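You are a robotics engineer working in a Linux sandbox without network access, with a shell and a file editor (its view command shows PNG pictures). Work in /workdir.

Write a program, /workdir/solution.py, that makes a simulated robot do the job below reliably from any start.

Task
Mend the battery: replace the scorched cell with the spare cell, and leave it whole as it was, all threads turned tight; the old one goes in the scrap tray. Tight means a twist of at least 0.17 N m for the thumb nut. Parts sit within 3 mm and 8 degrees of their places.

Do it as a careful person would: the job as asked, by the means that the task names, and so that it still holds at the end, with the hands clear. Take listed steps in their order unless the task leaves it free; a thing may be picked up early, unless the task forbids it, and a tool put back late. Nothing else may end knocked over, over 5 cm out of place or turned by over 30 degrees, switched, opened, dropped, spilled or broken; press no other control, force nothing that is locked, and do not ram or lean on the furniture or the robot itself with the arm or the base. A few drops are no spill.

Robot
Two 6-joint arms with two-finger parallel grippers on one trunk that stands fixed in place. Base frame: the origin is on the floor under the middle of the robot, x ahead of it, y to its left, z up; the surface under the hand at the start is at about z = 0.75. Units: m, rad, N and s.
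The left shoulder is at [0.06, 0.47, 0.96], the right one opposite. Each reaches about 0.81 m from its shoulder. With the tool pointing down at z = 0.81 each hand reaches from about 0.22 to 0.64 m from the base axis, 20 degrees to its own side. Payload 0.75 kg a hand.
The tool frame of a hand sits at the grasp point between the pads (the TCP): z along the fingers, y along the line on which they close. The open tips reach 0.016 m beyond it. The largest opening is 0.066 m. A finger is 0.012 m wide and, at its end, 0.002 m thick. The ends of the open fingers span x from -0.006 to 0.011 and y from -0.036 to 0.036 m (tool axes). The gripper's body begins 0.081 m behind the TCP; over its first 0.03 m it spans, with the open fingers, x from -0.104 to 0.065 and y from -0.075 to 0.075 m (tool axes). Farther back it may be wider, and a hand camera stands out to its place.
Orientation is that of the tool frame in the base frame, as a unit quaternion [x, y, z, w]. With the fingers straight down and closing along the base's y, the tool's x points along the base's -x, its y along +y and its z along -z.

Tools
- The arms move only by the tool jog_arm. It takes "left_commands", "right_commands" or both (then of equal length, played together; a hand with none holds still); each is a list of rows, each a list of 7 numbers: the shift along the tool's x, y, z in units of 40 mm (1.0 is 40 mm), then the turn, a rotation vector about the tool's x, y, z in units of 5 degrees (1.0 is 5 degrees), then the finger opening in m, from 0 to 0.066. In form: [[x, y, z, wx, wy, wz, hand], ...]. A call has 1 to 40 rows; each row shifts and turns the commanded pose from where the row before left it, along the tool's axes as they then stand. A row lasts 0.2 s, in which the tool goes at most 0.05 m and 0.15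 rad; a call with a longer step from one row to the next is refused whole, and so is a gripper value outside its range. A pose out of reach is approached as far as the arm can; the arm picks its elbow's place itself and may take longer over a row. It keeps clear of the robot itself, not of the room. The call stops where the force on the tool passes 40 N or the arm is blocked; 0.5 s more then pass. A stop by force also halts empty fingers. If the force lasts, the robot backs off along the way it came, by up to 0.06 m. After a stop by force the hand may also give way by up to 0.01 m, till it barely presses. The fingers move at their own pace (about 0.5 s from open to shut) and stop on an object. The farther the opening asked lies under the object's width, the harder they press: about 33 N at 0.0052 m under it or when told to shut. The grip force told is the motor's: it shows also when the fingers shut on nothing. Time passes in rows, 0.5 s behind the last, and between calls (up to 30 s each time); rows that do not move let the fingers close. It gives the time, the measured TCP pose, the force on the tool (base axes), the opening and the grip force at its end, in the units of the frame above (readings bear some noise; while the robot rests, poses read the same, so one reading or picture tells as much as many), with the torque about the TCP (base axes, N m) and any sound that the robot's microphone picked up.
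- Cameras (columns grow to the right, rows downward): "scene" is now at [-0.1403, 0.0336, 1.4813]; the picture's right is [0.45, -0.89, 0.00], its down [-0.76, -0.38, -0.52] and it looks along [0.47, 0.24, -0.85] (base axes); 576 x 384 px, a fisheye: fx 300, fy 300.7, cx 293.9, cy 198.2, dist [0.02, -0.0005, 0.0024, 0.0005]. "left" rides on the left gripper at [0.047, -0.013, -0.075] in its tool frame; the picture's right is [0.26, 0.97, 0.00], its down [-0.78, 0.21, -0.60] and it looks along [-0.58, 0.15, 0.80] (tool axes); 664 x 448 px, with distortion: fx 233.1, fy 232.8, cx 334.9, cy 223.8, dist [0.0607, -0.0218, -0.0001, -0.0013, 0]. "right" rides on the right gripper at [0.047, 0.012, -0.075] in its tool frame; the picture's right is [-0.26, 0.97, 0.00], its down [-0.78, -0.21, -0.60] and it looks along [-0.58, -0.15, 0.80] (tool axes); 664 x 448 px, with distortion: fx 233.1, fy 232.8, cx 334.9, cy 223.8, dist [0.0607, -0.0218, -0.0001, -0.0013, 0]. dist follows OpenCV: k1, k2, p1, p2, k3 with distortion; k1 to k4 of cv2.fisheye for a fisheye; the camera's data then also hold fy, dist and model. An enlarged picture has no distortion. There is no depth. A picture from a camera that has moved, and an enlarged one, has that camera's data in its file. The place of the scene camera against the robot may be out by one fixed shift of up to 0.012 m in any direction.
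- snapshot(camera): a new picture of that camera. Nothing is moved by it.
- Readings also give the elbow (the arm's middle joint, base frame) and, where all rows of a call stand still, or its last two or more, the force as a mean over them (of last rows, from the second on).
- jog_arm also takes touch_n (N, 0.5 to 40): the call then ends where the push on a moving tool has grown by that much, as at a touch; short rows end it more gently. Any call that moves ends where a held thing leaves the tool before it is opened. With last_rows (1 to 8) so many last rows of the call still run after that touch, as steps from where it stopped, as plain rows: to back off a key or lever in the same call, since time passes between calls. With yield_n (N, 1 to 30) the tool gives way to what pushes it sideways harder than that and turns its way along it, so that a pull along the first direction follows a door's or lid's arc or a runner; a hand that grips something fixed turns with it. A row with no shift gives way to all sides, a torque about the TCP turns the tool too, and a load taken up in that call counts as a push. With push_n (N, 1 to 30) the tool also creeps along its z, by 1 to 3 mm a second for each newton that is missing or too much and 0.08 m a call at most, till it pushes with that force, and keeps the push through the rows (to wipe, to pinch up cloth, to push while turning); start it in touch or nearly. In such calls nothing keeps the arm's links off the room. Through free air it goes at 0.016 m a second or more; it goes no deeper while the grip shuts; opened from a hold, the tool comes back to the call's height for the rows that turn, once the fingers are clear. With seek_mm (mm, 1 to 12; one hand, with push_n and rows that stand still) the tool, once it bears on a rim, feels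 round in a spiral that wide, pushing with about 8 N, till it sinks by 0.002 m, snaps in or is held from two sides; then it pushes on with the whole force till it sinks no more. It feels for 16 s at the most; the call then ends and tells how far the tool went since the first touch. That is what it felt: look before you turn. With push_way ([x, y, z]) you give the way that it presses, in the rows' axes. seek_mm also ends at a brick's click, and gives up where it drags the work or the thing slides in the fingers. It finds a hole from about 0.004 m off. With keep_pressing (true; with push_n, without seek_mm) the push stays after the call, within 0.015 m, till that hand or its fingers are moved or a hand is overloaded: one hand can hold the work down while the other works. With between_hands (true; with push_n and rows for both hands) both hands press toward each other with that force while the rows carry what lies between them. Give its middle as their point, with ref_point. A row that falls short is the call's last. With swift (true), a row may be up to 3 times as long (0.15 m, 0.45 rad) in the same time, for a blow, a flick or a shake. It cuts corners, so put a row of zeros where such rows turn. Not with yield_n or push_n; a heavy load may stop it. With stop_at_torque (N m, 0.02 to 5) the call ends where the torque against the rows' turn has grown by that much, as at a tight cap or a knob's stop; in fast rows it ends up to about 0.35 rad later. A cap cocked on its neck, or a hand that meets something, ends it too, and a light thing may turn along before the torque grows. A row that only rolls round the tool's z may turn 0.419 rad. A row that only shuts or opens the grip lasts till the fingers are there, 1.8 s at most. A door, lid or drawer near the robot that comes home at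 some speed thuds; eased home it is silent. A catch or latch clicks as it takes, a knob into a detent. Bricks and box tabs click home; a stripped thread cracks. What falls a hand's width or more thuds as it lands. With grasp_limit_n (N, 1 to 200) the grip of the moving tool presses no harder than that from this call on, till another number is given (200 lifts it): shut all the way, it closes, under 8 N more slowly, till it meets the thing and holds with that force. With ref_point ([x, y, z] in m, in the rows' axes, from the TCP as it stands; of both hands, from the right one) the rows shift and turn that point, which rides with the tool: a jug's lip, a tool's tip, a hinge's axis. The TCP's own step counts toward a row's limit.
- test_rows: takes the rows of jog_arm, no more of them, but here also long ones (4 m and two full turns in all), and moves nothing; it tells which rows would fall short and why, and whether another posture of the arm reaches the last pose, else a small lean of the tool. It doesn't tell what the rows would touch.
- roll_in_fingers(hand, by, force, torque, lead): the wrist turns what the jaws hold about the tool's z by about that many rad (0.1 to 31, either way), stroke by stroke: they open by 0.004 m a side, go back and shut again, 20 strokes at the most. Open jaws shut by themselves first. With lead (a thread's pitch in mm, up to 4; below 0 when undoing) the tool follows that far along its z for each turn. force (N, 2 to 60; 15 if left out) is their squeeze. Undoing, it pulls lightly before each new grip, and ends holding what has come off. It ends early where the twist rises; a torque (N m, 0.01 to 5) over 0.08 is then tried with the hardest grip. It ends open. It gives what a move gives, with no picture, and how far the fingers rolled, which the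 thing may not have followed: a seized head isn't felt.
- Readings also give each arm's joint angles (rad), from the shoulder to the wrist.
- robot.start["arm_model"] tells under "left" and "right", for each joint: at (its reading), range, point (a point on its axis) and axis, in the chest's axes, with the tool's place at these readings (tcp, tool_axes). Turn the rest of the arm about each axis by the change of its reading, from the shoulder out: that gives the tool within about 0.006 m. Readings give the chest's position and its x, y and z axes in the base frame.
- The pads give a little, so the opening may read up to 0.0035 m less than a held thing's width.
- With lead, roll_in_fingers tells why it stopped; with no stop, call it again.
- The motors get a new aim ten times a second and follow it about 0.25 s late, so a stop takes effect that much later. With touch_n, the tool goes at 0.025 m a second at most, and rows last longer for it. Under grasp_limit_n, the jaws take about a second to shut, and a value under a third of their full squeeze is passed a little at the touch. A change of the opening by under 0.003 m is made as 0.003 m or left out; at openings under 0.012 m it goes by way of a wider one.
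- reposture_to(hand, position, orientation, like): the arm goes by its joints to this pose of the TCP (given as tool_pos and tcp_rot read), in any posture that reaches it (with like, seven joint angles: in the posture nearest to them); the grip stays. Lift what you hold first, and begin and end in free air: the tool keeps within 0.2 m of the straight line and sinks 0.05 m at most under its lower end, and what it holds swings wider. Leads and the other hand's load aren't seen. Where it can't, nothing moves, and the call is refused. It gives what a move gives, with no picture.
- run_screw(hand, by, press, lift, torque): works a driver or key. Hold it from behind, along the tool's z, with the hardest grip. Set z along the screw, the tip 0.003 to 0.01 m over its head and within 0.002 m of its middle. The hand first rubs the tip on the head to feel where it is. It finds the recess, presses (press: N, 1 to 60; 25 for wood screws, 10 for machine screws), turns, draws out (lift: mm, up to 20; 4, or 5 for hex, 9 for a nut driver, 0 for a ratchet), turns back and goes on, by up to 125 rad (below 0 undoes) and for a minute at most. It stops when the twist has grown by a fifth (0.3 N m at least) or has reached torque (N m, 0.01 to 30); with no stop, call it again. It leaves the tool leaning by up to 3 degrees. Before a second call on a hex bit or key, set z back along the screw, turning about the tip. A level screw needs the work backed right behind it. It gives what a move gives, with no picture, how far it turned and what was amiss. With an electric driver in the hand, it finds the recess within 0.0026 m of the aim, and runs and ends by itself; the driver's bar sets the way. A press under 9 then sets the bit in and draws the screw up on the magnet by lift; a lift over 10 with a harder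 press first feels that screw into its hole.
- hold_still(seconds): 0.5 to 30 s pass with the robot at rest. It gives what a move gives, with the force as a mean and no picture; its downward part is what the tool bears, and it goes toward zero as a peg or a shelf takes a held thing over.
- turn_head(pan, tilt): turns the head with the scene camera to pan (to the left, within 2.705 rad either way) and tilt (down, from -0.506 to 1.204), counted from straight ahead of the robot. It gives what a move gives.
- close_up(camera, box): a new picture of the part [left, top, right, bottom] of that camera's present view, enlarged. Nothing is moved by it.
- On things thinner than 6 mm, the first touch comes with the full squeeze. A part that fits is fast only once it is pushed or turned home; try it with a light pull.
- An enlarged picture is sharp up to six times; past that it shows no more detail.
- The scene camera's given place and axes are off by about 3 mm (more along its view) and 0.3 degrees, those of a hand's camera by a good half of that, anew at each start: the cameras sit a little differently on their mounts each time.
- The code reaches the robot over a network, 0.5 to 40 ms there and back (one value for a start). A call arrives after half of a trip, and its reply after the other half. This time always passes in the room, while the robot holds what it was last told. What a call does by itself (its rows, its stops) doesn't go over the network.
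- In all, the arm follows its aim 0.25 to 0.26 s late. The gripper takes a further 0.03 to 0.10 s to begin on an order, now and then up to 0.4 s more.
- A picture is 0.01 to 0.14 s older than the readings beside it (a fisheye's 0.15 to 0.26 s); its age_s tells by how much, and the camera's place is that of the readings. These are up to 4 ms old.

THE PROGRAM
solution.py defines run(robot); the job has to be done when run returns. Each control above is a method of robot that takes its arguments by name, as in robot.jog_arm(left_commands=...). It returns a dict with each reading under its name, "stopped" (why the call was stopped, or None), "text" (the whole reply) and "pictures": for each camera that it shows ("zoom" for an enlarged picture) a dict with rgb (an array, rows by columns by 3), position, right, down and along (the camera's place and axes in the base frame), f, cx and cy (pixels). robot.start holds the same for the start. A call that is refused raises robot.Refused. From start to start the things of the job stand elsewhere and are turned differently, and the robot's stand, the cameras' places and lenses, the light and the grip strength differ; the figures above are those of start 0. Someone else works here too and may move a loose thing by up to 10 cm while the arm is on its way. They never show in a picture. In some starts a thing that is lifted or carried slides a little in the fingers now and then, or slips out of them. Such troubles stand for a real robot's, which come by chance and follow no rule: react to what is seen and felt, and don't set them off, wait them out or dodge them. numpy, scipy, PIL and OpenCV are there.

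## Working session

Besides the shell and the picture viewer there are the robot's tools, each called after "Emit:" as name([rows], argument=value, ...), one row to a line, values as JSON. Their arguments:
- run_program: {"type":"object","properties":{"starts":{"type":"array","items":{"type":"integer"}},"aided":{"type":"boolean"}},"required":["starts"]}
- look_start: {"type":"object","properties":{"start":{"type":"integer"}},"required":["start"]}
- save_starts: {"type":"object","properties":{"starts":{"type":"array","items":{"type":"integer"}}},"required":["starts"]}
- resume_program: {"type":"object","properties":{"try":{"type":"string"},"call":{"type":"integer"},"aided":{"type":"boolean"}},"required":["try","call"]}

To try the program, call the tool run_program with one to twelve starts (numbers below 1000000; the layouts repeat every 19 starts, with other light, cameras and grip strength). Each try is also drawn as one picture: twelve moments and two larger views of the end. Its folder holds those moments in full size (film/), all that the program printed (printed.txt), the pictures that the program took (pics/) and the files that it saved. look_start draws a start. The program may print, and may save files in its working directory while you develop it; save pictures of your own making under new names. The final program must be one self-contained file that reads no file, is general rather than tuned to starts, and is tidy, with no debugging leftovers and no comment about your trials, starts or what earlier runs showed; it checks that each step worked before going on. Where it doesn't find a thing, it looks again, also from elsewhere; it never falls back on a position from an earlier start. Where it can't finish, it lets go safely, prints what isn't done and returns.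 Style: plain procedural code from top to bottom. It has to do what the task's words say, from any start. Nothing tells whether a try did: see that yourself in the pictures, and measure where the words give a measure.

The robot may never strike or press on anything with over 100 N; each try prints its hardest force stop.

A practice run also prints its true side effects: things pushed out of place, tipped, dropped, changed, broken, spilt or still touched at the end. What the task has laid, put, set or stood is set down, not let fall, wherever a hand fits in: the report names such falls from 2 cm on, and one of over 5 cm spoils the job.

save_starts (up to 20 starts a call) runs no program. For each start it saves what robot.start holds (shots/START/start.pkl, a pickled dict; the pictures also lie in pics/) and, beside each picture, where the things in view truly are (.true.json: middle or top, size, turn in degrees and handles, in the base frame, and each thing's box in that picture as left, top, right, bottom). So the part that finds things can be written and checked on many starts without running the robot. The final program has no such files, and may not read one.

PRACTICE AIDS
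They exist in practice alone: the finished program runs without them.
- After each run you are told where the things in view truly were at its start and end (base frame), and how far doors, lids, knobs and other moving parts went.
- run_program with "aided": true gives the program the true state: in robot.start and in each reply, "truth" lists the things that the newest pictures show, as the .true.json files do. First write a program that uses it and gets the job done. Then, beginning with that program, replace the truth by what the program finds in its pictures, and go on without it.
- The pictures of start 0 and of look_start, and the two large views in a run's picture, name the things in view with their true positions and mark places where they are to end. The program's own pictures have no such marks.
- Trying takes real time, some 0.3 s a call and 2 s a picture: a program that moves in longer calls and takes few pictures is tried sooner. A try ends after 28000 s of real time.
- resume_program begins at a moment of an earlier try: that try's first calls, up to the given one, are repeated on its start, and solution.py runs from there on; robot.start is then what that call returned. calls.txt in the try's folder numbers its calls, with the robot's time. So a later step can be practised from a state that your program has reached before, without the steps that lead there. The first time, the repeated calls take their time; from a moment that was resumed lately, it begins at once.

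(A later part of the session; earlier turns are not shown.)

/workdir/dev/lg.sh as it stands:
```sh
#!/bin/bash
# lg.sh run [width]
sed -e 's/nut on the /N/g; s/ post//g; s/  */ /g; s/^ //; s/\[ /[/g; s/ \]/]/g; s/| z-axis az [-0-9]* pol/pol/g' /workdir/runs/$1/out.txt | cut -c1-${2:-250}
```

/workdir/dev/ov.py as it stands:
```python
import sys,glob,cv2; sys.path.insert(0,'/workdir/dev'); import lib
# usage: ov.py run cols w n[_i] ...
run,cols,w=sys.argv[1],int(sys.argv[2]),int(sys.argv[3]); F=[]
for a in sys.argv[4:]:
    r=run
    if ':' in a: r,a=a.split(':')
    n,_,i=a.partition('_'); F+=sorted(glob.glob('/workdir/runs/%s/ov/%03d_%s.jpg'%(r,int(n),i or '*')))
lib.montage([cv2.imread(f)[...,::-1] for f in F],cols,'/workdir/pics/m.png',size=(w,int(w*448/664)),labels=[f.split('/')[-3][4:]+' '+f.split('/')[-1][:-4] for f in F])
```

View /workdir/pics/m.png

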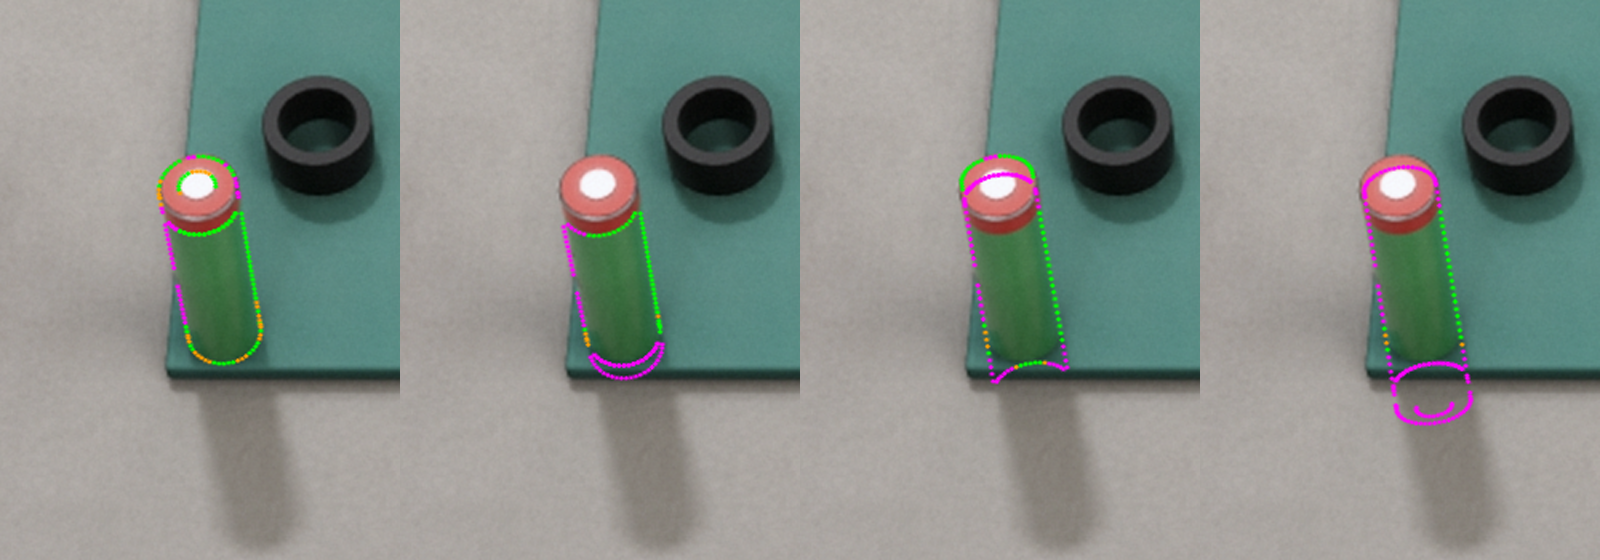

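```bash
cd /workdir && for s in 37 21; do echo == $s; dev/lg.sh 022_start$s 200 | grep -B3 -A26 "Trouble" | grep  "scorched\|Trouble\|Gave" | sed 's/right d.*|//; s/left d.*|//' | cut -c1-130 | head -8; done; for s in 25 27 31 34; do echo == $s; dev/lg.sh 022_start$s 300 | grep -B9 -m1 "Trouble" | grep -v "move\|travel" | cut -c1-250; done
```

```text
== 37
399 581.3 look#97  mat 35/35 tray 64/64 scorched 41/144
399 581.3 PRINT Trouble: the scorched cell is not where it was thought to be.
406 586.1 guess#105 scorched cell False (0.0 0.0 9000.0 pol 0.0, x az -0.0) 
407 586.1 guess#106 scorched cell False (0.0 0.0 9000.0 pol 0.0, x az -0.0) 
408 586.1 guess#107 scorched cell False (0.0 0.0 9000.0 pol 0.0, x az 0.0) 
409 586.1 guess#108 scorched cell False (0.0 0.0 9000.0 pol 0.0, x az -0.0) 
410 586.1 guess#109 scorched cell False (0.0 0.0 9000.0 pol 0.0, x az -0.0) 
411 586.1 guess#110 scorched cell False (0.0 0.0 9000.0 pol 0.0, x az 0.0) 
== 21
464 635.2 PRINT Trouble: the Nblack is not where it was thought to be.
470 641.1 guess#127 scorched cell False (0.0 0.0 9000.0 pol 0.0, x az 0.0) 
471 641.1 guess#128 scorched cell False (0.0 0.0 9000.0 pol 0.0, x az 0.0) 
472 641.1 guess#129 scorched cell False (0.0 0.0 9000.0 pol 0.0, x az 0.0) 
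473 641.1 guess#130 scorched cell False (0.0 0.0 9000.0 pol 0.0, x az -0.0) 
474 641.1 guess#131 scorched cell False (0.0 0.0 9000.0 pol 0.0, x az -0.0) 
475 641.1 guess#132 scorched cell False (0.0 0.0 9000.0 pol 0.0, x az -0.0) 
476 641.1 guess#133 scorched cell False (0.0 0.0 9000.0 pol 0.0, x az -0.0) 
== 25
246 275.8 look#64 right d [-0.1 0.7 -0. -0.1 -0.1 -0.2] holder[0.1 0.6 0. 0. -0. -0.2] board[-0.9 -0.3 0. -0. -0. 0.] Nblack[-0.3 1. 0. 0. -0. -0.6] scorched[-0.2 -0.4 -0. 0. 0. 11.8] | mat 60/74 holder 604/661 first 88/92 fourth 42/44 cover 44/44 Nb
246 275.8 PLAN scorched cell 18 left from (280.8 -155.2 811.0 yaw -30 lean -70 q [-84 70 57 95 50 -120]) to tray (340.6 184.3 773.4 yaw -77 lean 20 q [-50 49 83 11 68 24]) True cpu 0.2
246 275.8 REACH left scorched cell
249 286.2 look#65 left d [3.3 -2.5 2. 0.4 -0. 0.4] holder[2.6 -1.5 0. -0. 0. 0.6] scorched[-4. 0.1 -0. 0. -0. 2.5] | mat 18/20 holder 523/569 first 74/95 second 58/60 fourth 52/68 board 0/17 spare 11/14 scorched 23/59
249 286.2 PRINT Trouble: the scorched cell is not where it was thought to be.
== 27
244 294.4 look#64 right d [-0.4 0.9 -0.2 0. -0.2 -0.2] board[0.2 0.5 -0. 0. 0. -0.6] Nblack[-0.5 0.6 0. 0. 0. -0.1] scorched[0.1 0.2 -0. 0. 0. 9.5] | mat 81/86 holder 552/623 first 93/95 second 42/42 fourth 9/9 board 114/122 cover 70/74 Nblack 60/60 
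244 294.4 PLAN scorched cell 18 left from (329.0 -39.8 812.7 yaw -0 lean -60 q [-79 65 60 67 65 -121]) to tray (341.4 323.3 772.1 yaw -78 lean 30 q [-39 43 100 18 63 21]) True cpu 0.2
244 294.4 REACH left scorched cell
247 305.8 look#65 left d [1.2 0.1 1.7 0.3 -0.1 0.1] holder[0.8 -0.3 0. 0. -0. -0.1] spare[-2.4 -2.8 -0. -0. -0. -0.2] scorched[4.9 0.2 0. -0. -0. 0.7] | mat 40/41 holder 542/602 first 64/75 second 45/47 fourth 48/53 spare 59/62 scorched 41/73
247 305.8 PRINT Trouble: the scorched cell is not where it was thought to be.
== 31
256 305.4 look#68 left d [-0.2 1.1 0.1 0. 0.1 0.1] holder[-0.1 1.4 0. -0. 0. -0.1] spare[4.1 3.7 -0.9 -0.3 -0.2 -0.4] scorched[-0.6 1.7 -0. 0. -0. 0.1] | mat 31/33 holder 820/883 first 71/100 second 72/85 fourth 101/108 board 25/42 cover 29/38 spare 
264 320.6 grip left 0 F [1. -10.5 -3.7] Tz -0.01 gap 0.0
264 320.6 PRINT Trouble: the left hand did not get hold of the scorched cell.
== 34
231 270.8 PLAN scorched cell 18 left from (278.2 -138.4 811.0 yaw -30 lean -70 q [-85 71 57 99 51 -123]) to tray (257.4 189.5 773.4 yaw -76 lean 20 q [-61 44 93 11 63 12]) True cpu 0.2
231 270.8 REACH left scorched cell
234 281.0 look#62 left d [-0.3 -3.6 2.6 0.4 -0.6 0.2] holder[1.3 -1.9 -0. -0. 0. 0.2] board[1.5 -0.6 0. 0. -0. 0.1] spare[1. 0.9 1.4 -0.1 -1.4 -4.6] scorched[-0.7 -1. 0. 0. -0. -0.1] | mat 29/30 holder 517/560 first 66/84 second 52/54 fourth 46/51 bo
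236 282.3 look#63 left d [0.6 -0.9 0. 0. 0. 0.5] holder[1. -0.4 -0. 0. 0. 0.5] scorched[0.8 -0.9 0. -0. 0. -0.1] | mat 42/43 holder 527/608 first 81/101 second 75/77 fourth 20/20 board 0/20 spare 65/86 scorched 38/67
236 282.3 PRINT Trouble: the scorched cell is not where it was thought to be.
```

```bash
cd /workdir && python dev/ov.py 022_start37 3 660 97 105 022_start25:65 022_start27:65 022_start34:63 022_start31:68; dev/lg.sh 022_start31 170 | awk '$1>=249 && $1<=264' | sed 's/holder\[.*scorched\[/scorched[/'
```

```text
249 301.5 look#65 left d [0. -0.5 0.1 0. -0. 0.1] spare[1.4 0.5 0. 0.1 1.2 -0.1] scorched[-0. -0.1 -0. -0. 0. 1.3] | mat 26/28 holder 525/564 first 67/83 second 52/54 fou
250 302.7 move left 1 miss [-1.7 17.6 17.1 3.9 0.4 -3.6] F [-0.5 10.3 7.] Tz 0.11 gap 33.0 
251 302.7 look#66 left d [0. -0.3 0.1 -0. 0.1 -0.1] spare[1.1 0.4 -0.3 0. -0.3 -0.5] scorched[0.6 -0.3 -0. -0. 0. 0.1] | mat 26/27 holder 530/563 first 66/83 second 51/54
252 303.7 move left 1 miss [-2.3 17.6 17.3 3.9 0.4 -3.9] F [-0.6 11.4 7.7] Tz 0.10 gap 33.0 
253 303.7 look#67 left d [0.1 0.1 0.1 0. -0.1 0.1] | mat 26/26 holder 522/557 first 68/83 second 53/54 fourth 49/54 cover 19/20 spare 105/121 scorched 36/51
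254 305.4 move left 2 miss [-3.4 24.7 50.8 5.1 1. -4.6] F [-0.5 13.4 6.7] Tz 0.15 gap 33.0 {'pace': 0.008}
256 305.4 look#68 left d [-0.2 1.1 0.1 0. 0.1 0.1] scorched[-0.6 1.7 -0. 0. -0. 0.1] | mat 31/33 holder
257 307.8 move left 1 miss [-3.9 26.9 52. 5. 0.5 -3.9] F [-0.4 13.2 8.6] Tz 0.16 gap 33.0 {'pace': 0.01}
258 309.8 move left 1 miss [-3.9 28.9 51.9 5.2 0.6 -3.6] F [-0.6 12.3 6.5] Tz 0.13 gap 33.0 {'pace': 0.01}
259 311.7 move left 1 miss [-4. 29.3 52.1 5. 0.6 -3.] F [-0.2 12.5 5.9] Tz 0.06 gap 33.0 {'pace': 0.01}
260 313.8 move left 1 miss [-3. 31. 53.2 4.7 -0.1 -2.8] F [-0.4 12. 6.6] Tz 0.10 gap 33.0 {'pace': 0.01}
261 316.2 move left 1 miss [-3.2 33.1 53.2 4.7 -0. -2.2] F [-0.3 10.5 7.] Tz 0.12 gap 33.0 {'pace': 0.01}
262 318.5 move left 1 miss [-2. 34.4 54.3 4.5 -0.5 -1.6] F [-0.5 12.1 7.2] Tz 0.14 gap 33.0 {'pace': 0.01}
264 320.6 grip left 0 F [1. -10.5 -3.7] Tz -0.01 gap 0.0
264 320.6 PRINT Trouble: the left hand did not get hold of the scorched cell.
264 320.6 RECOVER
```

View /workdir/pics/m.png

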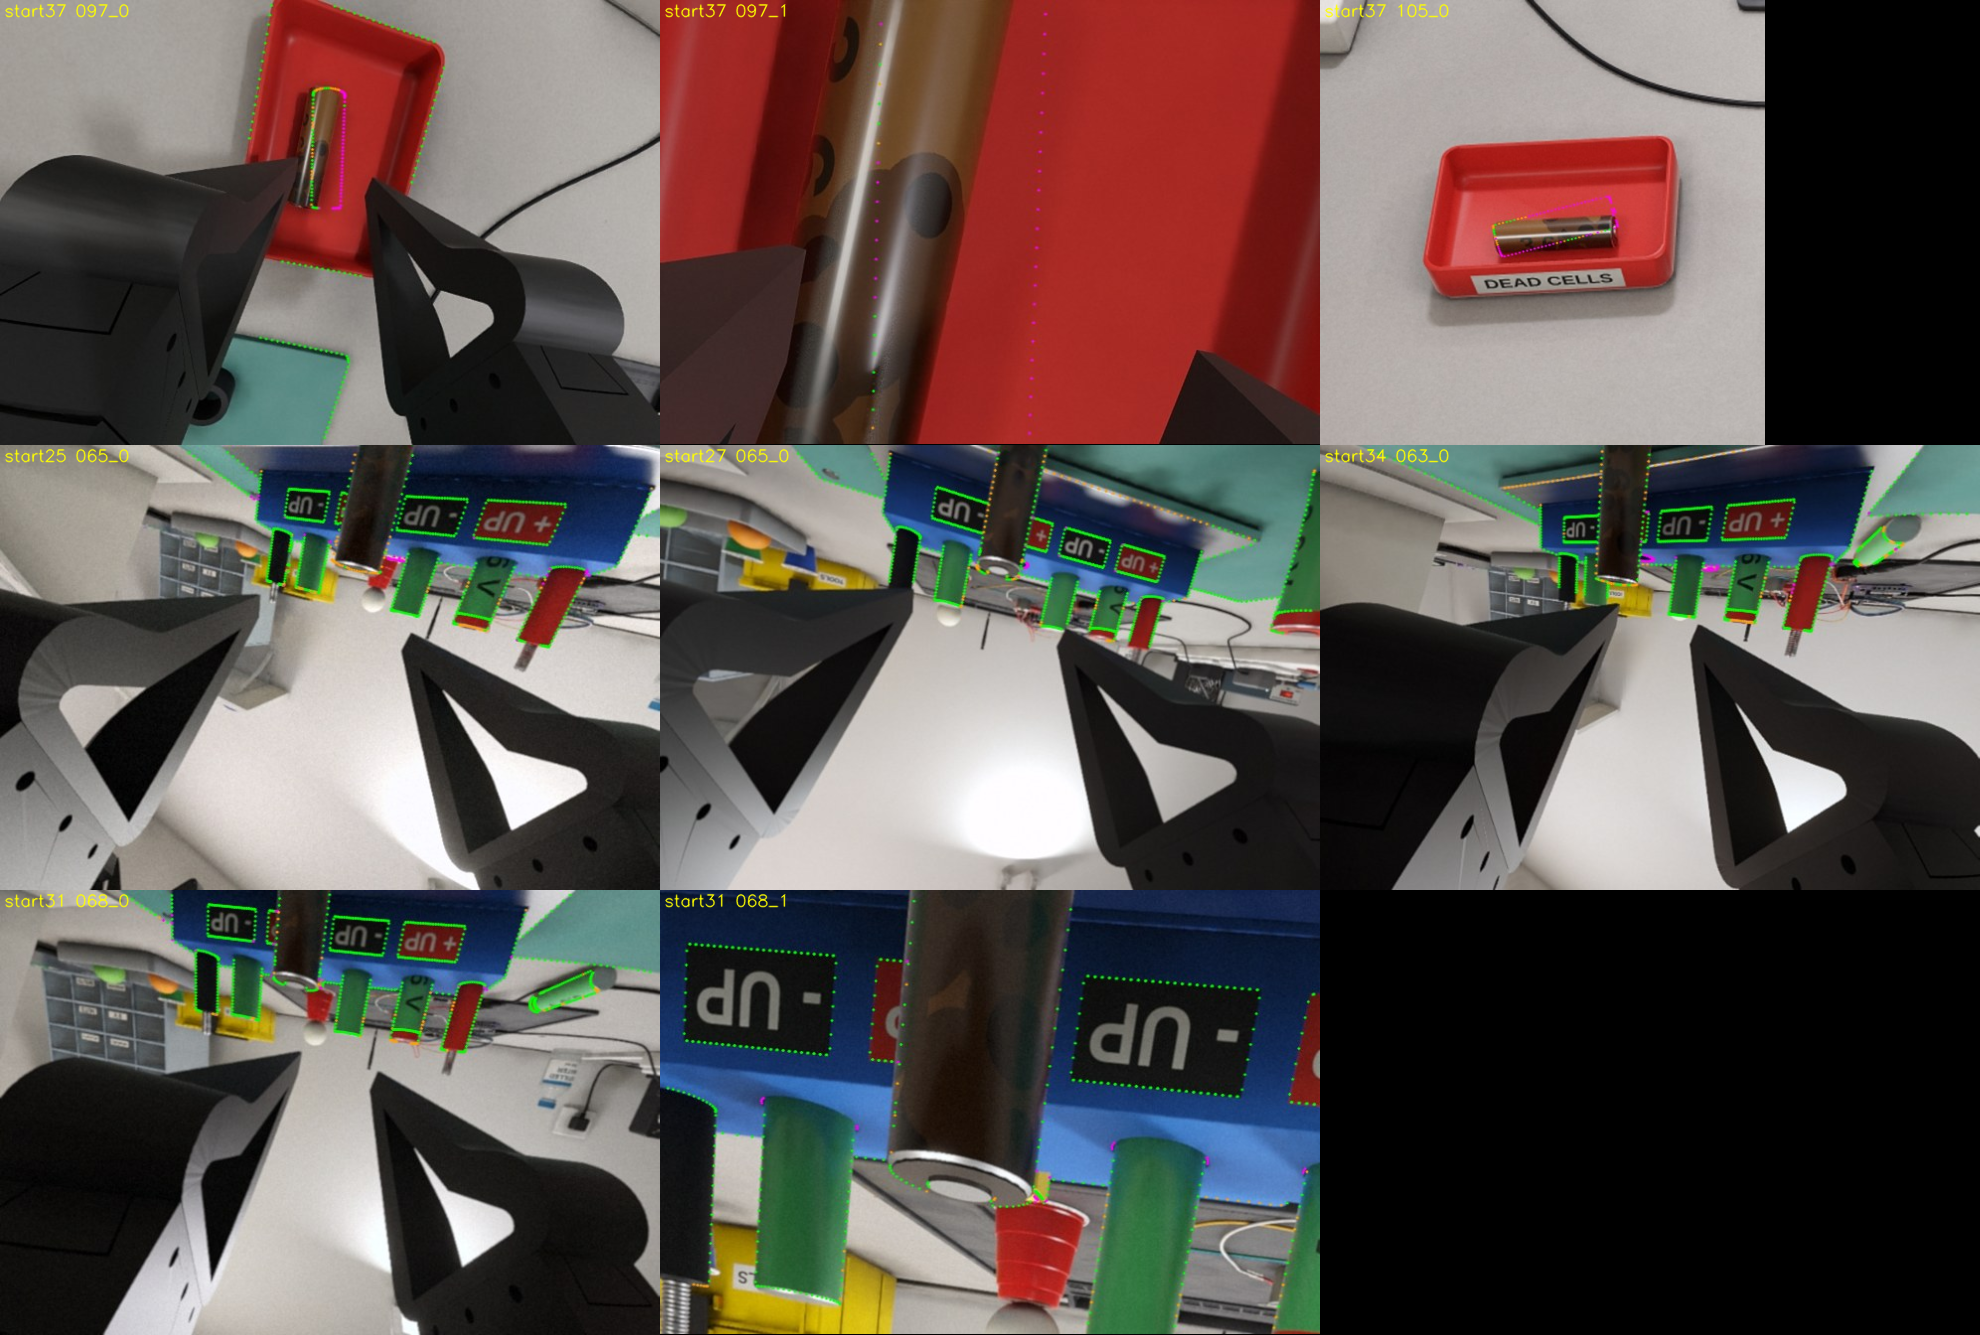

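```bash
cd /workdir && for s in 21 24 32; do echo == $s; dev/lg.sh 022_start$s 300 | grep -B3 -m2 "Trouble" | grep -v "move\|travel\|PRINT" | sed 's/holder\[[^]]*\]//' | cut -c1-230; done; echo == 28;  dev/lg.sh 022_start28 220 | grep -B19 -A3 -m1 "Trouble" | sed 's/holder\[[^]]*\]//' | cut -c1-200;  dev/lg.sh 022_start28 220 | grep -B4 "Trouble: the left arm"
```

```text
== 21
461 633.3 look#120 right d [0.2 -0.3 -0.1 0.2 0.1 -0.1] | mat 66/86 holder 192/198 fourth 26/26 cover 29/29 Nblack 52/62
464 635.2 look#121 right d [0.1 -1.8 0.2 0.3 -0.1 -0.4]  Nblack[1. -0.4 -0. 0. 0. 1.5] | mat 68/72 holder 174/187 fourth 30/32 Nblack 71/119
--
720 1087.5 grip left 0.04 F [-15. 12.4 0.1] Tz -0.02 gap 40.6
723 1089.4 look#186 left d [3.6 -0.9 -1.6 0.6 0.1 2.3]  | mat 119/123 holder 125/147 board 19/40 cover 90/123 Nred 69/120 Nblack 33/33
== 24
496 682.7 look#119 right d [1.2 0.2 0.6 0.1 0.3 0.4]  Nblack[1. 0.1 -0. 0. -0. 0.9] | mat 71/87 holder 186/206 fourth 24/24 cover 31/32 Nblack 61/61
499 684.6 look#120 right d [-0.1 0.2 -0.2 -0. -0.1 -0.3]  Nblack[0.6 -0.1 -0. 0. -0. 2.5] | mat 63/72 holder 183/195 fourth 26/32 board 0/10 cover 3/13 Nblack 67/120
== 32
348 396.0 look#92 right d [0.2 -0.7 -0.3 0.3 0.1 -0.]  Nblack[-0.2 -0.4 -0. -0. -0. 0.9] | mat 69/89 holder 198/203 fourth 23/23 cover 30/31 Nblack 51/62
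351 397.9 look#93 right d [-0.1 -0. 0.6 0.2 0.1 0.3] Nblack[0.4 0.3 -0. 0. -0. 0.9] | mat 60/75 holder 181/188 fourth 29/31 cover 3/4 Nblack 58/119
--
382 415.6 look#119 right d [-0.5 -0.9 0.2 0.1 0.2 -0.4]  Nblack[-0.8 -0.3 -0. -0. -0. 0.9] | mat 78/86 holder 194/201 fourth 23/23 cover 30/32 Nblack 52/62
385 417.5 look#120 right d [0.7 -0.5 0.4 0.4 -0.1 0.5]  Nblack[1. -0.2 -0. -0. 0. 1.4] | mat 61/75 holder 174/185 fourth 30/31 cover 2/4 Nblack 62/120
== 28
275 332.4 STEP put_in_the_spare
275 332.4 PLAN spare cell 1 right from (240.2 74.9 767.3 yaw -178 lean 30 q [81 65 54 -32 59 -85]) to mat (325.3 -7.7 812.8 yaw -15 lean -59 q [78 62 66 -60 74 123]) False cpu 8.4
275 332.4 REACH right spare cell
275 332.4 travel left (256.6 332.3 1090.0 yaw -35 lean -0 q [-40 -10 94 5 94 -6])
276 345.2 move left 5 miss [0.4 1.6 -4.2 -0.1 0.5 -0.1] F [1. -0.7 -5.6] Tz 0.01 gap 33.0 
276 345.2 travel right (240.2 74.9 807.3 yaw -178 lean 30 q [81 61 54 -31 63 -87])
277 353.6 move right 5 miss [0.6 -0.7 0.7 -0.2 -0.6 0.4] F [0.6 2.7 2.1] Tz 0.05 gap 65.9 
278 353.6 look#73 right d [1.3 -1.4 -1.9 -0.8 1.2 0.1] spare[1.3 -1.5 0.6 -0.1 -0.4 -0.3] scorched[1.2 1.7 -0.5 1. -0.1 -1.1] | mat 108/110 board 17/17 cover 37/39 spare 130/139 scorched 43/50
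279 354.8 move right 1 miss [2.3 0.1 2.9 -0.5 -0.3 0.9] F [1.1 3.8 10.4] Tz -0.35 gap 33.0 
280 354.8 look#74 right d [-0.2 -0.3 -0. -0. 0. -0.1] scorched[0.6 1.6 -0.7 0.9 -0. 0.9] | mat 114/117 board 56/56 cover 46/51 spare 127/139 scorched 47/55
281 355.8 move right 2 miss [2.3 0.2 38.5 -0.4 -0. 1.2] F [-1.9 -9.7 11.] Tz -0.56 gap 33.0 {'pace': 0.008}
283 355.8 look#75 right d [-0.1 0.2 -0.4 0.1 -0.2 0.1] spare[0. -0. -0.1 -0.2 -0.5 -0.] scorched[0.8 2. -1.1 1.1 -0. 1.6] | mat 113/116 board 54/54 cover 48/50 spare 183/196 scorched 43/47
284 357.4 move right 1 miss [2.8 2.1 40. -0. -0.2 1.2] F [-1.8 -13.4 8.6] Tz -0.37 gap 33.0 {'pace': 0.01}
285 358.9 move right 1 miss [2.8 1.6 39.8 -0. -0.3 1.2] F [-0.6 -1.6 11.] Tz -0.33 gap 33.0 {'pace': 0.01}
286 360.2 move right 1 miss [3.6 3.7 41.1 0.3 -0.5 1.7] F [-0.5 -5.9 7.5] Tz -0.25 gap 33.0 {'pace': 0.01}
287 361.8 move right 1 miss [3.5 3.6 40.6 -0.1 -0.6 2.4] F [1.2 2.8 12.7] Tz -0.43 gap 33.0 {'pace': 0.01}
288 363.3 move right 1 miss [3.2 4. 41.3 -0.1 -0.9 2.7] F [0.9 1. 11.4] Tz -0.48 gap 33.0 {'pace': 0.01}
289 364.8 move right 1 miss [3. 3.8 41.6 -0.2 -0.8 2.7] F [-1. -15.7 8.9] Tz -0.54 gap 33.0 {'pace': 0.01}
291 366.9 grip right 0 F [0.6 -1.2 -4.8] Tz -0.03 gap 0.0
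291 366.9 PRINT Trouble: the right hand did not get hold of the spare cell.
291 366.9 RECOVER
292 367.8 grip right 0.015 F [1.1 8.5 -5.] Tz -0.03 gap 15.0
292 367.8 travel right (256.6 -332.3 1090.0 yaw 35 lean -0 q [33 -13 96 2 95 -3])
323 390.0 move right 5 miss [86.9 345.4 -69.2 0.7 -3.2 23.6] F [-1.4 -3.4 -0.2] Tz -0.06 gap 15.0 
323 390.0 travel left (330.6 -21.4 956.0 yaw -60 lean -30 q [-65 36 69 8 43 -7])
324 390.0 STOPPED jog_arm stopped in row 14 (right hand): the arm was blocked (hand on the other arm); the commanded pose is now the measured one
324 393.2 move left 5 miss [-28.7 136.8 47.9 8.8 8.9 8.2] F [4.9 -8.4 2.3] Tz 0.00 gap 33.0 
324 393.2 PRINT Trouble: the left arm was stopped on its way: stopped in row 14 (right hand): the arm was blocked (hand on the other arm); the commanded pose is now the measured one.
```

```bash
cd /workdir && python dev/ov.py 022_start21 3 660 121 186 022_start32:93; cp pics/m.png pics/m2.png; dev/lg.sh 022_start28 160 | awk '$1>=292 && $1<=323' | grep -v guess | head -20; ls runs/022_start28/film
```

```text
292 367.8 grip right 0.015 F [1.1 8.5 -5.] Tz -0.03 gap 15.0
292 367.8 travel right (256.6 -332.3 1090.0 yaw 35 lean -0 q [33 -13 96 2 95 -3])
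293 376.5 move right 5 miss [39.5 18.4 51.7 -1.7 -0.5 -1.8] F [1.8 1.3 -3.3] Tz -0.04 gap 15.0 
305 376.5 travel right (256.6 -332.3 1090.0 yaw 35 lean -0 q [33 -13 96 2 95 -3])
306 380.9 move right 5 miss [36.7 19.3 53.3 -0.6 -0.7 -1.1] F [5.9 4.4 5.5] Tz 0.08 gap 15.0 
314 380.9 travel right (330.6 -21.4 956.0 yaw 60 lean -0 q [58 44 50 2 84 -3])
315 386.9 move right 5 miss [11.4 20.5 36.2 -0.1 -1. -1.2] F [-8.8 -15.1 -5.3] Tz 0.02 gap 15.0 
316 386.9 look#96 right d [-1.9 0.3 1.2 0.7 -1. 0.2] holder[-1.5 0.5 -0. 0. 0. 0.3] board[-0.1 -0.7 -0. -0. -0. -0.3] spare[0.2 0. -1.7 0.1 0.1 0.1] | mat 160/1
318 386.9 travel right (480.6 -21.5 956.0 yaw 45 lean -30 q [46 44 56 1 50 1])
319 388.6 move right 5 miss [-134.1 36.1 65.5 -22.3 15.6 12.7] F [-2.4 -5.4 -0.7] Tz -0.02 gap 15.0 
320 388.6 look#99 right d [-1.9 -1.2 -1.4 -0.2 -0.1 0.2] spare[-0.1 -0.1 -0.6 -0.1 0.3 -0.1] | mat 176/176 holder 394/526 first 91/96 second 17/25 fourth 31/33 
322 388.6 travel right (256.6 -332.3 1090.0 yaw 35 lean -0 q [33 -12 95 3 96 -3])
323 390.0 move right 5 miss [86.9 345.4 -69.2 0.7 -3.2 23.6] F [-1.4 -3.4 -0.2] Tz -0.06 gap 15.0 
323 390.0 travel left (330.6 -21.4 956.0 yaw -60 lean -30 q [-65 36 69 8 43 -7])
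00_0s.png
01_16s.png
02_45s.png
03_71s.png
04_98s.png
05_126s.png
06_172s.png
07_219s.png
08_264s.png
09_327s.png
10_381s.png
11_423s.png
```

View /workdir/pics/m.png

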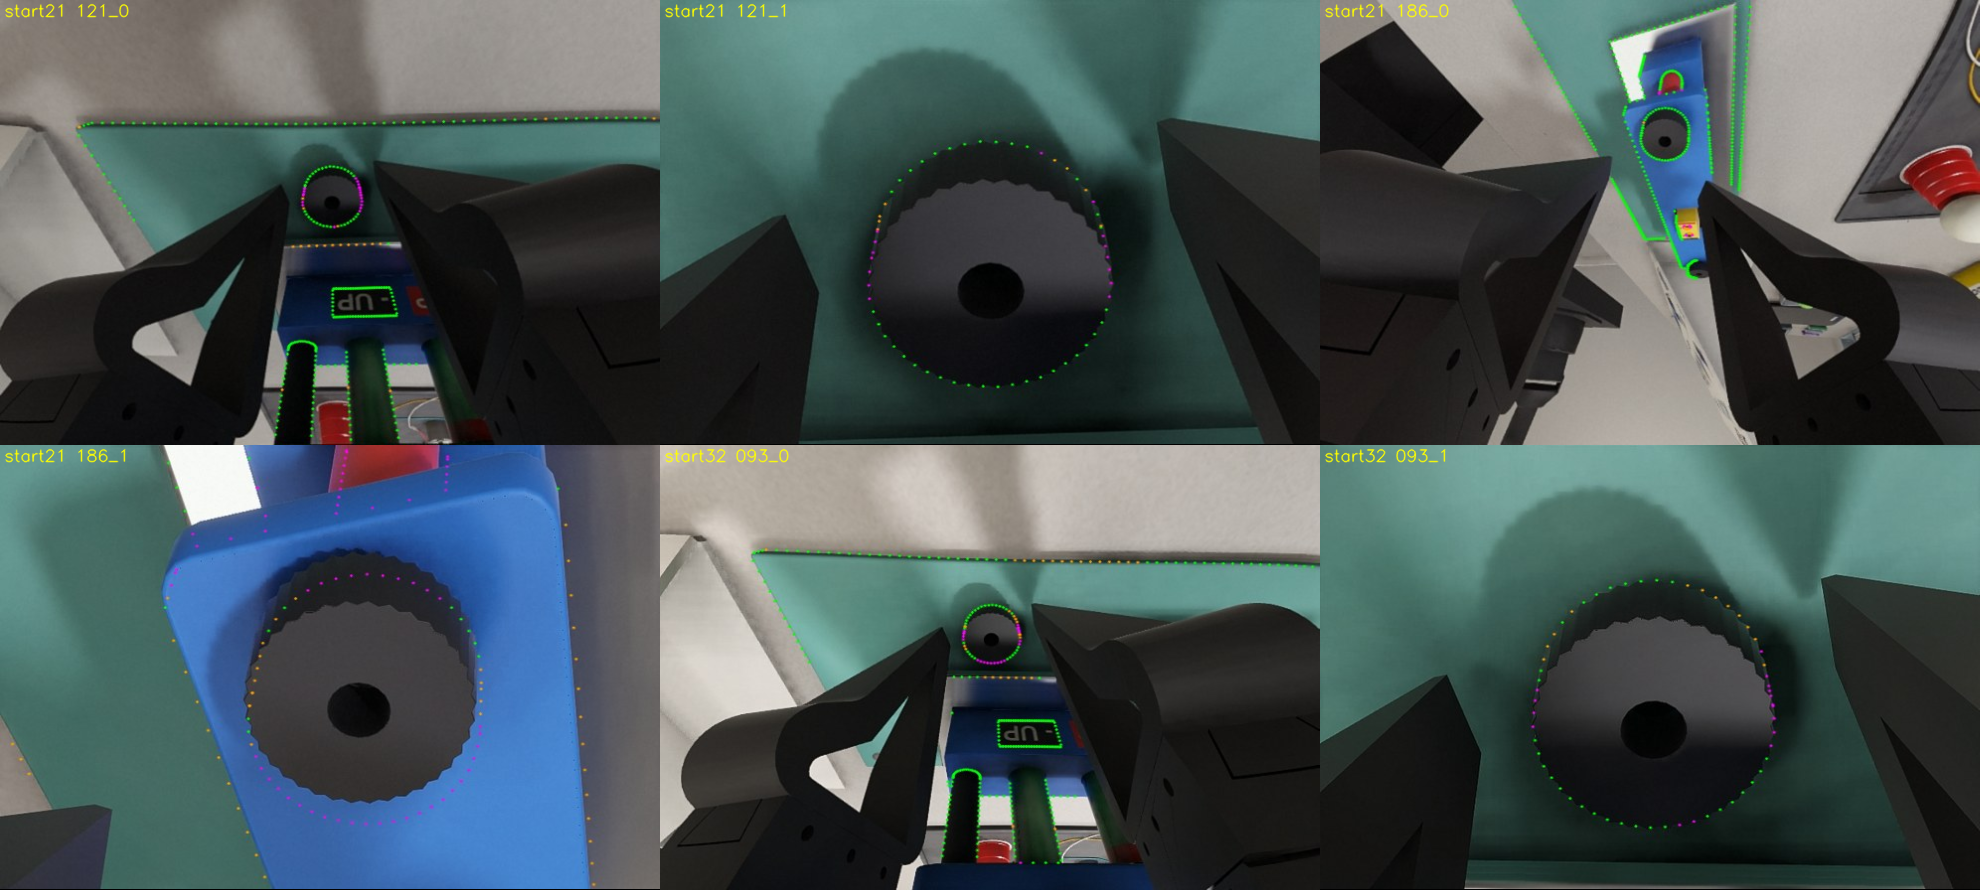

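View /workdir/runs/022_start28/film.png

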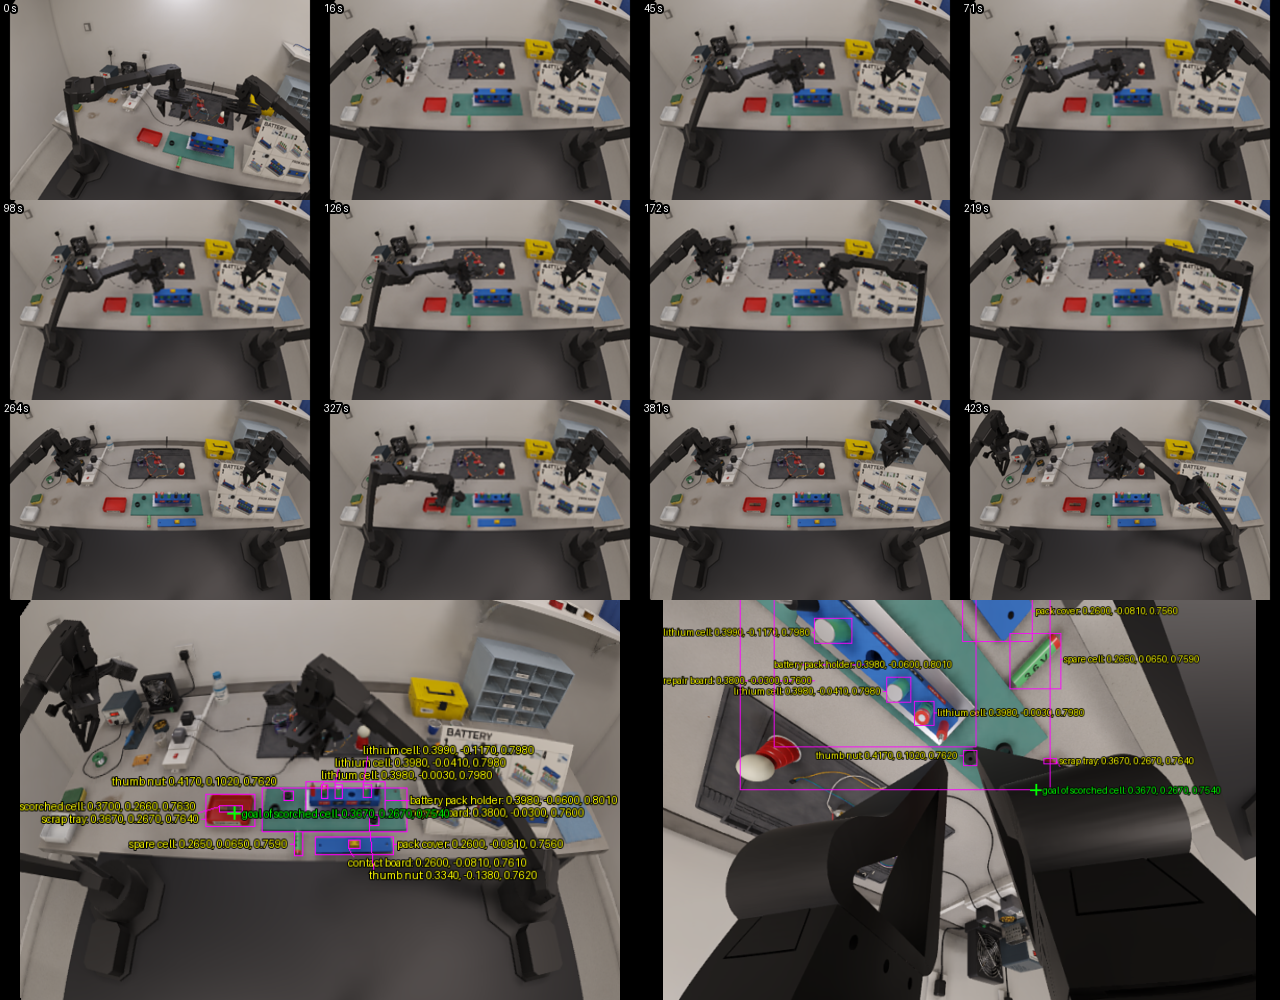

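```bash
cd /workdir && wc -l src/*.py && cat src/a_base.py src/b_shapes.py
```

```text
  107 src/a_base.py
   69 src/b_shapes.py
  232 src/c_fit.py
  153 src/d_arm.py
  114 src/e_room.py
  169 src/f_see.py
  196 src/g_survey.py
  119 src/h_plan.py
  152 src/i_handle.py
  113 src/j_nuts.py
  126 src/k_job.py
 1550 total
"""Mends the battery pack: swaps its scorched cell for the spare one and closes the pack again.

The program keeps a model of the things (WORLD) and lays it over the pictures, edge on edge.
That tells where each thing is, and where a hand truly is, which its readings only roughly do.
"""
from itertools import chain

import cv2
import numpy as np
from scipy.spatial.transform import Rotation

A = np.array
MM = 0.001
DEG = np.pi / 180
UP = A([0.0, 0.0, 1.0])

WORLD = {}  # name -> pose "T", "shape" and, if it rides on another thing or a hand, "on"
ARMS = {}  # side -> commanded pose and opening, and what is known of that arm's errors
NOW = {}  # the robot and its latest readings


class Mishap(Exception):
    """A step did not go as planned, so the things have to be looked at anew."""


# ---------------------------------------------------------------- poses

def unit(v):
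    return v / np.maximum(np.linalg.norm(v, axis=-1, keepdims=True), 1e-12)


def turn(vector):
    return Rotation.from_rotvec(np.asarray(vector, float)).as_matrix()


def turn_of(R):
    return Rotation.from_matrix(R).as_rotvec()


def about_y(angle):
    return A([[np.cos(angle), 0, np.sin(angle)], [0, 1, 0], [-np.sin(angle), 0, np.cos(angle)]])


def about_z(angle):
    return A([[np.cos(angle), -np.sin(angle), 0], [np.sin(angle), np.cos(angle), 0], [0, 0, 1]])


def pose(p=(0, 0, 0), R=np.eye(3)):
    T = np.eye(4)
    T[:3, :3], T[:3, 3] = R, p
    return T


NOWHERE = pose([0, 0, 9])


def inv(T):
    return pose(-T[:3, :3].T @ T[:3, 3], T[:3, :3].T)


def carry(T, X):
    return np.asarray(X, float) @ T[:3, :3].T + T[:3, 3]


def nudge(T, d):
    """T shifted by d[:3] and turned about its own origin by d[3:], both in base axes."""
    return pose(T[:3, 3] + d[:3], turn(d[3:]) @ T[:3, :3])


def between(T0, T1):
    return np.r_[T1[:3, 3] - T0[:3, 3], turn_of(T1[:3, :3] @ T0[:3, :3].T)]


def above(T, height):
    return pose(T[:3, 3] + height * UP, T[:3, :3])


def heading(v):
    return np.arctan2(v[1], v[0])


def at(name):
    return WORLD[name]["T"]


def family(name):
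    """The thing and all that it rides on."""
    return [name] + (family(WORLD[name]["on"]) if WORLD[name].get("on") else [])


def riders(name):
    return [other for other in WORLD if name in family(other)]


def load(side):
    return [name for name in WORLD if WORLD[name].get("on") == side]


def place(name, T):
    """Gives a thing a new pose in the model, and takes along what rides on it."""
    shift = T @ inv(at(name))
    for other in riders(name):
        moved = shift @ at(other)
        u, _, v = np.linalg.svd(moved[:3, :3])
        WORLD[other]["T"] = pose(moved[:3, 3], u @ v)


# ---------------------------------------------------------------- shapes of the things (mm)

def prism(colour, hx, hy, z0, z1, r=0.0, x=0.0, y=0.0, edges="tbs"):
    """An upright block with rounded corners. edges: whether its top, bottom and sides are sought."""
    steps = 8 if r >= 3 else 4 if r else 0
    ring = []
    for k, (sx, sy) in enumerate([(1, 1), (-1, 1), (-1, -1), (1, -1)]):
        for a in np.linspace(0, np.pi / 2, steps + 1) + k * np.pi / 2:
            ring.append([x + sx * (hx - r) + r * np.cos(a), y + sy * (hy - r) + r * np.sin(a)])
    ring = A(ring) * MM
    ring = ring[np.linalg.norm(np.roll(ring, -1, 0) - ring, axis=1) > 1e-6]
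    side = np.roll(ring, -1, 0) - ring
    length = np.linalg.norm(side, axis=1)
    along = np.c_[unit(side), np.zeros(len(ring))]
    normals = np.r_[np.cross(along, UP), [UP, -UP]]
    ends = np.cumsum(length)
    count = int(ends[-1] / np.clip(ends[-1] / 48, 1 * MM, 4 * MM))
    way = (np.arange(count) + 0.5) * ends[-1] / count
    k = np.searchsorted(ends, way)
    rim = ring[k] + along[k, :2] * (way - ends[k] + length[k])[:, None]
    levels = [z for z, name in ((z1, "t"), (z0, "b")) if name in edges]
    return dict(colour=colour, ring=ring, normals=normals, z=(z0 * MM, z1 * MM), r=r * MM, sides="s" in edges,
                limits=np.r_[np.sum(normals[:-2, :2] * ring, 1), z1 * MM, -z0 * MM],
                middle=A([x, y, (z0 + z1) / 2]) * MM, half=A([hx, hy, (z1 - z0) / 2]) * MM,
                points=np.concatenate([np.zeros((0, 3))] + [np.c_[rim, np.full(count, z * MM)] for z in levels]),
                tangents=np.tile(along[k], (len(levels), 1)))


def disc(colour, r, z0, z1, x=0.0, y=0.0, edges="tbs"):
    return prism(colour, r, r, z0, z1, r, x, y, edges)


TABLE_TOP, MAT_TOP = 0.75, 0.756
SLOTS = (57, 19, -19, -57)
POSTS = (88, -88)
CELLS = ("first cell", "second cell", "third cell", "fourth cell")
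NUTS = {"nut on the red post": POSTS[0], "nut on the black post": POSTS[1]}
SLOT_FLOOR, SLOT_TOP, POST_TOP, COVER_TOP, STUD_TOP = 9.7, 37.9, 75, 85, 91
CELL_LENGTH, CELL_RADIUS = 65, 9

MAT = [prism("teal", 74.8, 199.8, -6, 0, 2), disc("black", 14, 0, 14, -10, 165),
       disc("hole", 10, 14, 14.05, -10, 165, edges="")]
# The sides of the holder's steel plate mirror the mat.
HOLDER = [prism("teal", 41.4, 109.4, 0, 7.6, edges=""), prism("any", 41.4, 109.4, 7.6, 7.7, edges="t"),
          prism("blue", 20, 97.9, 7.7, SLOT_TOP, 3, edges="ts"),
          disc("red", 6.9, SLOT_TOP, POST_TOP, y=POSTS[0]), disc("black", 6.9, SLOT_TOP, POST_TOP, y=POSTS[1])]
HOLDER += [disc("hole", 3, POST_TOP, STUD_TOP, y=y, edges="") for y in POSTS]
HOLDER += [prism(("red", "black")[k % 2], 0.05, 15, 18, 33.8, x=-20.05, y=y) for k, y in enumerate(SLOTS)]
HOLDER += [disc("black", 9.7, SLOT_TOP, SLOT_TOP + 0.05, y=y, edges="t") for y in SLOTS]
BOARD = [prism("green", 15, 98, 0, 2), prism("yellow", 7.9, 12.7, 2, 22.1)]
BOARD += [disc("any", 2.6, 22.1, 22.15, y=y, edges="t") for y in (6, -6)]
BOARD += [prism("any", 7, 1.25, 22.1, 22.15, y=y, edges="t") for y in (11.6, -11.6)]
COVER = [prism("blue", 21.9, 100.8, 0.2, 7.9, 4), prism("black", 9.5, 14.6, 7.9, 7.95, edges="t")]
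NUT = [disc("black", 8.5, 0, 4), disc("black", 12.36, 4, 12.9)]
TRAY = [prism("red", 62, 42, 0, 4, 6, edges="")]
TRAY += [prism("red", 58, 1.5, 4, 28, y=y, edges="t") for y in (43.5, -43.5)]
TRAY += [prism("red", 1.5, 38, 4, 28, x=x, edges="t") for x in (63.5, -63.5)]
TRAY += [disc("hole", 6, 4, 28, x, y, edges="") for x in (59, -59) for y in (39, -39)]
# What the hands keep out of, seen from the mat: the leaflet beyond its end and the bench gear behind it.
SURROUNDINGS = [prism("any", 160, 250, -6, 270, x=10, y=-469), prism("any", 150, 700, -6, 90, x=350)]


def cell_shape(scorched=False):
    """A cell about its middle, with its plus end towards z."""
    body, band, button = ("brown", "brown", "white") if scorched else ("green", "red", "any")
    return [disc(body, CELL_RADIUS, -32.3, 25.7), disc(band, CELL_RADIUS, 25.7, 31.6),
            disc(button, 4.3, 31.6, 32.4, edges="t"), disc("any", CELL_RADIUS - 0.1, -32.4, -32.3, edges="")]
```

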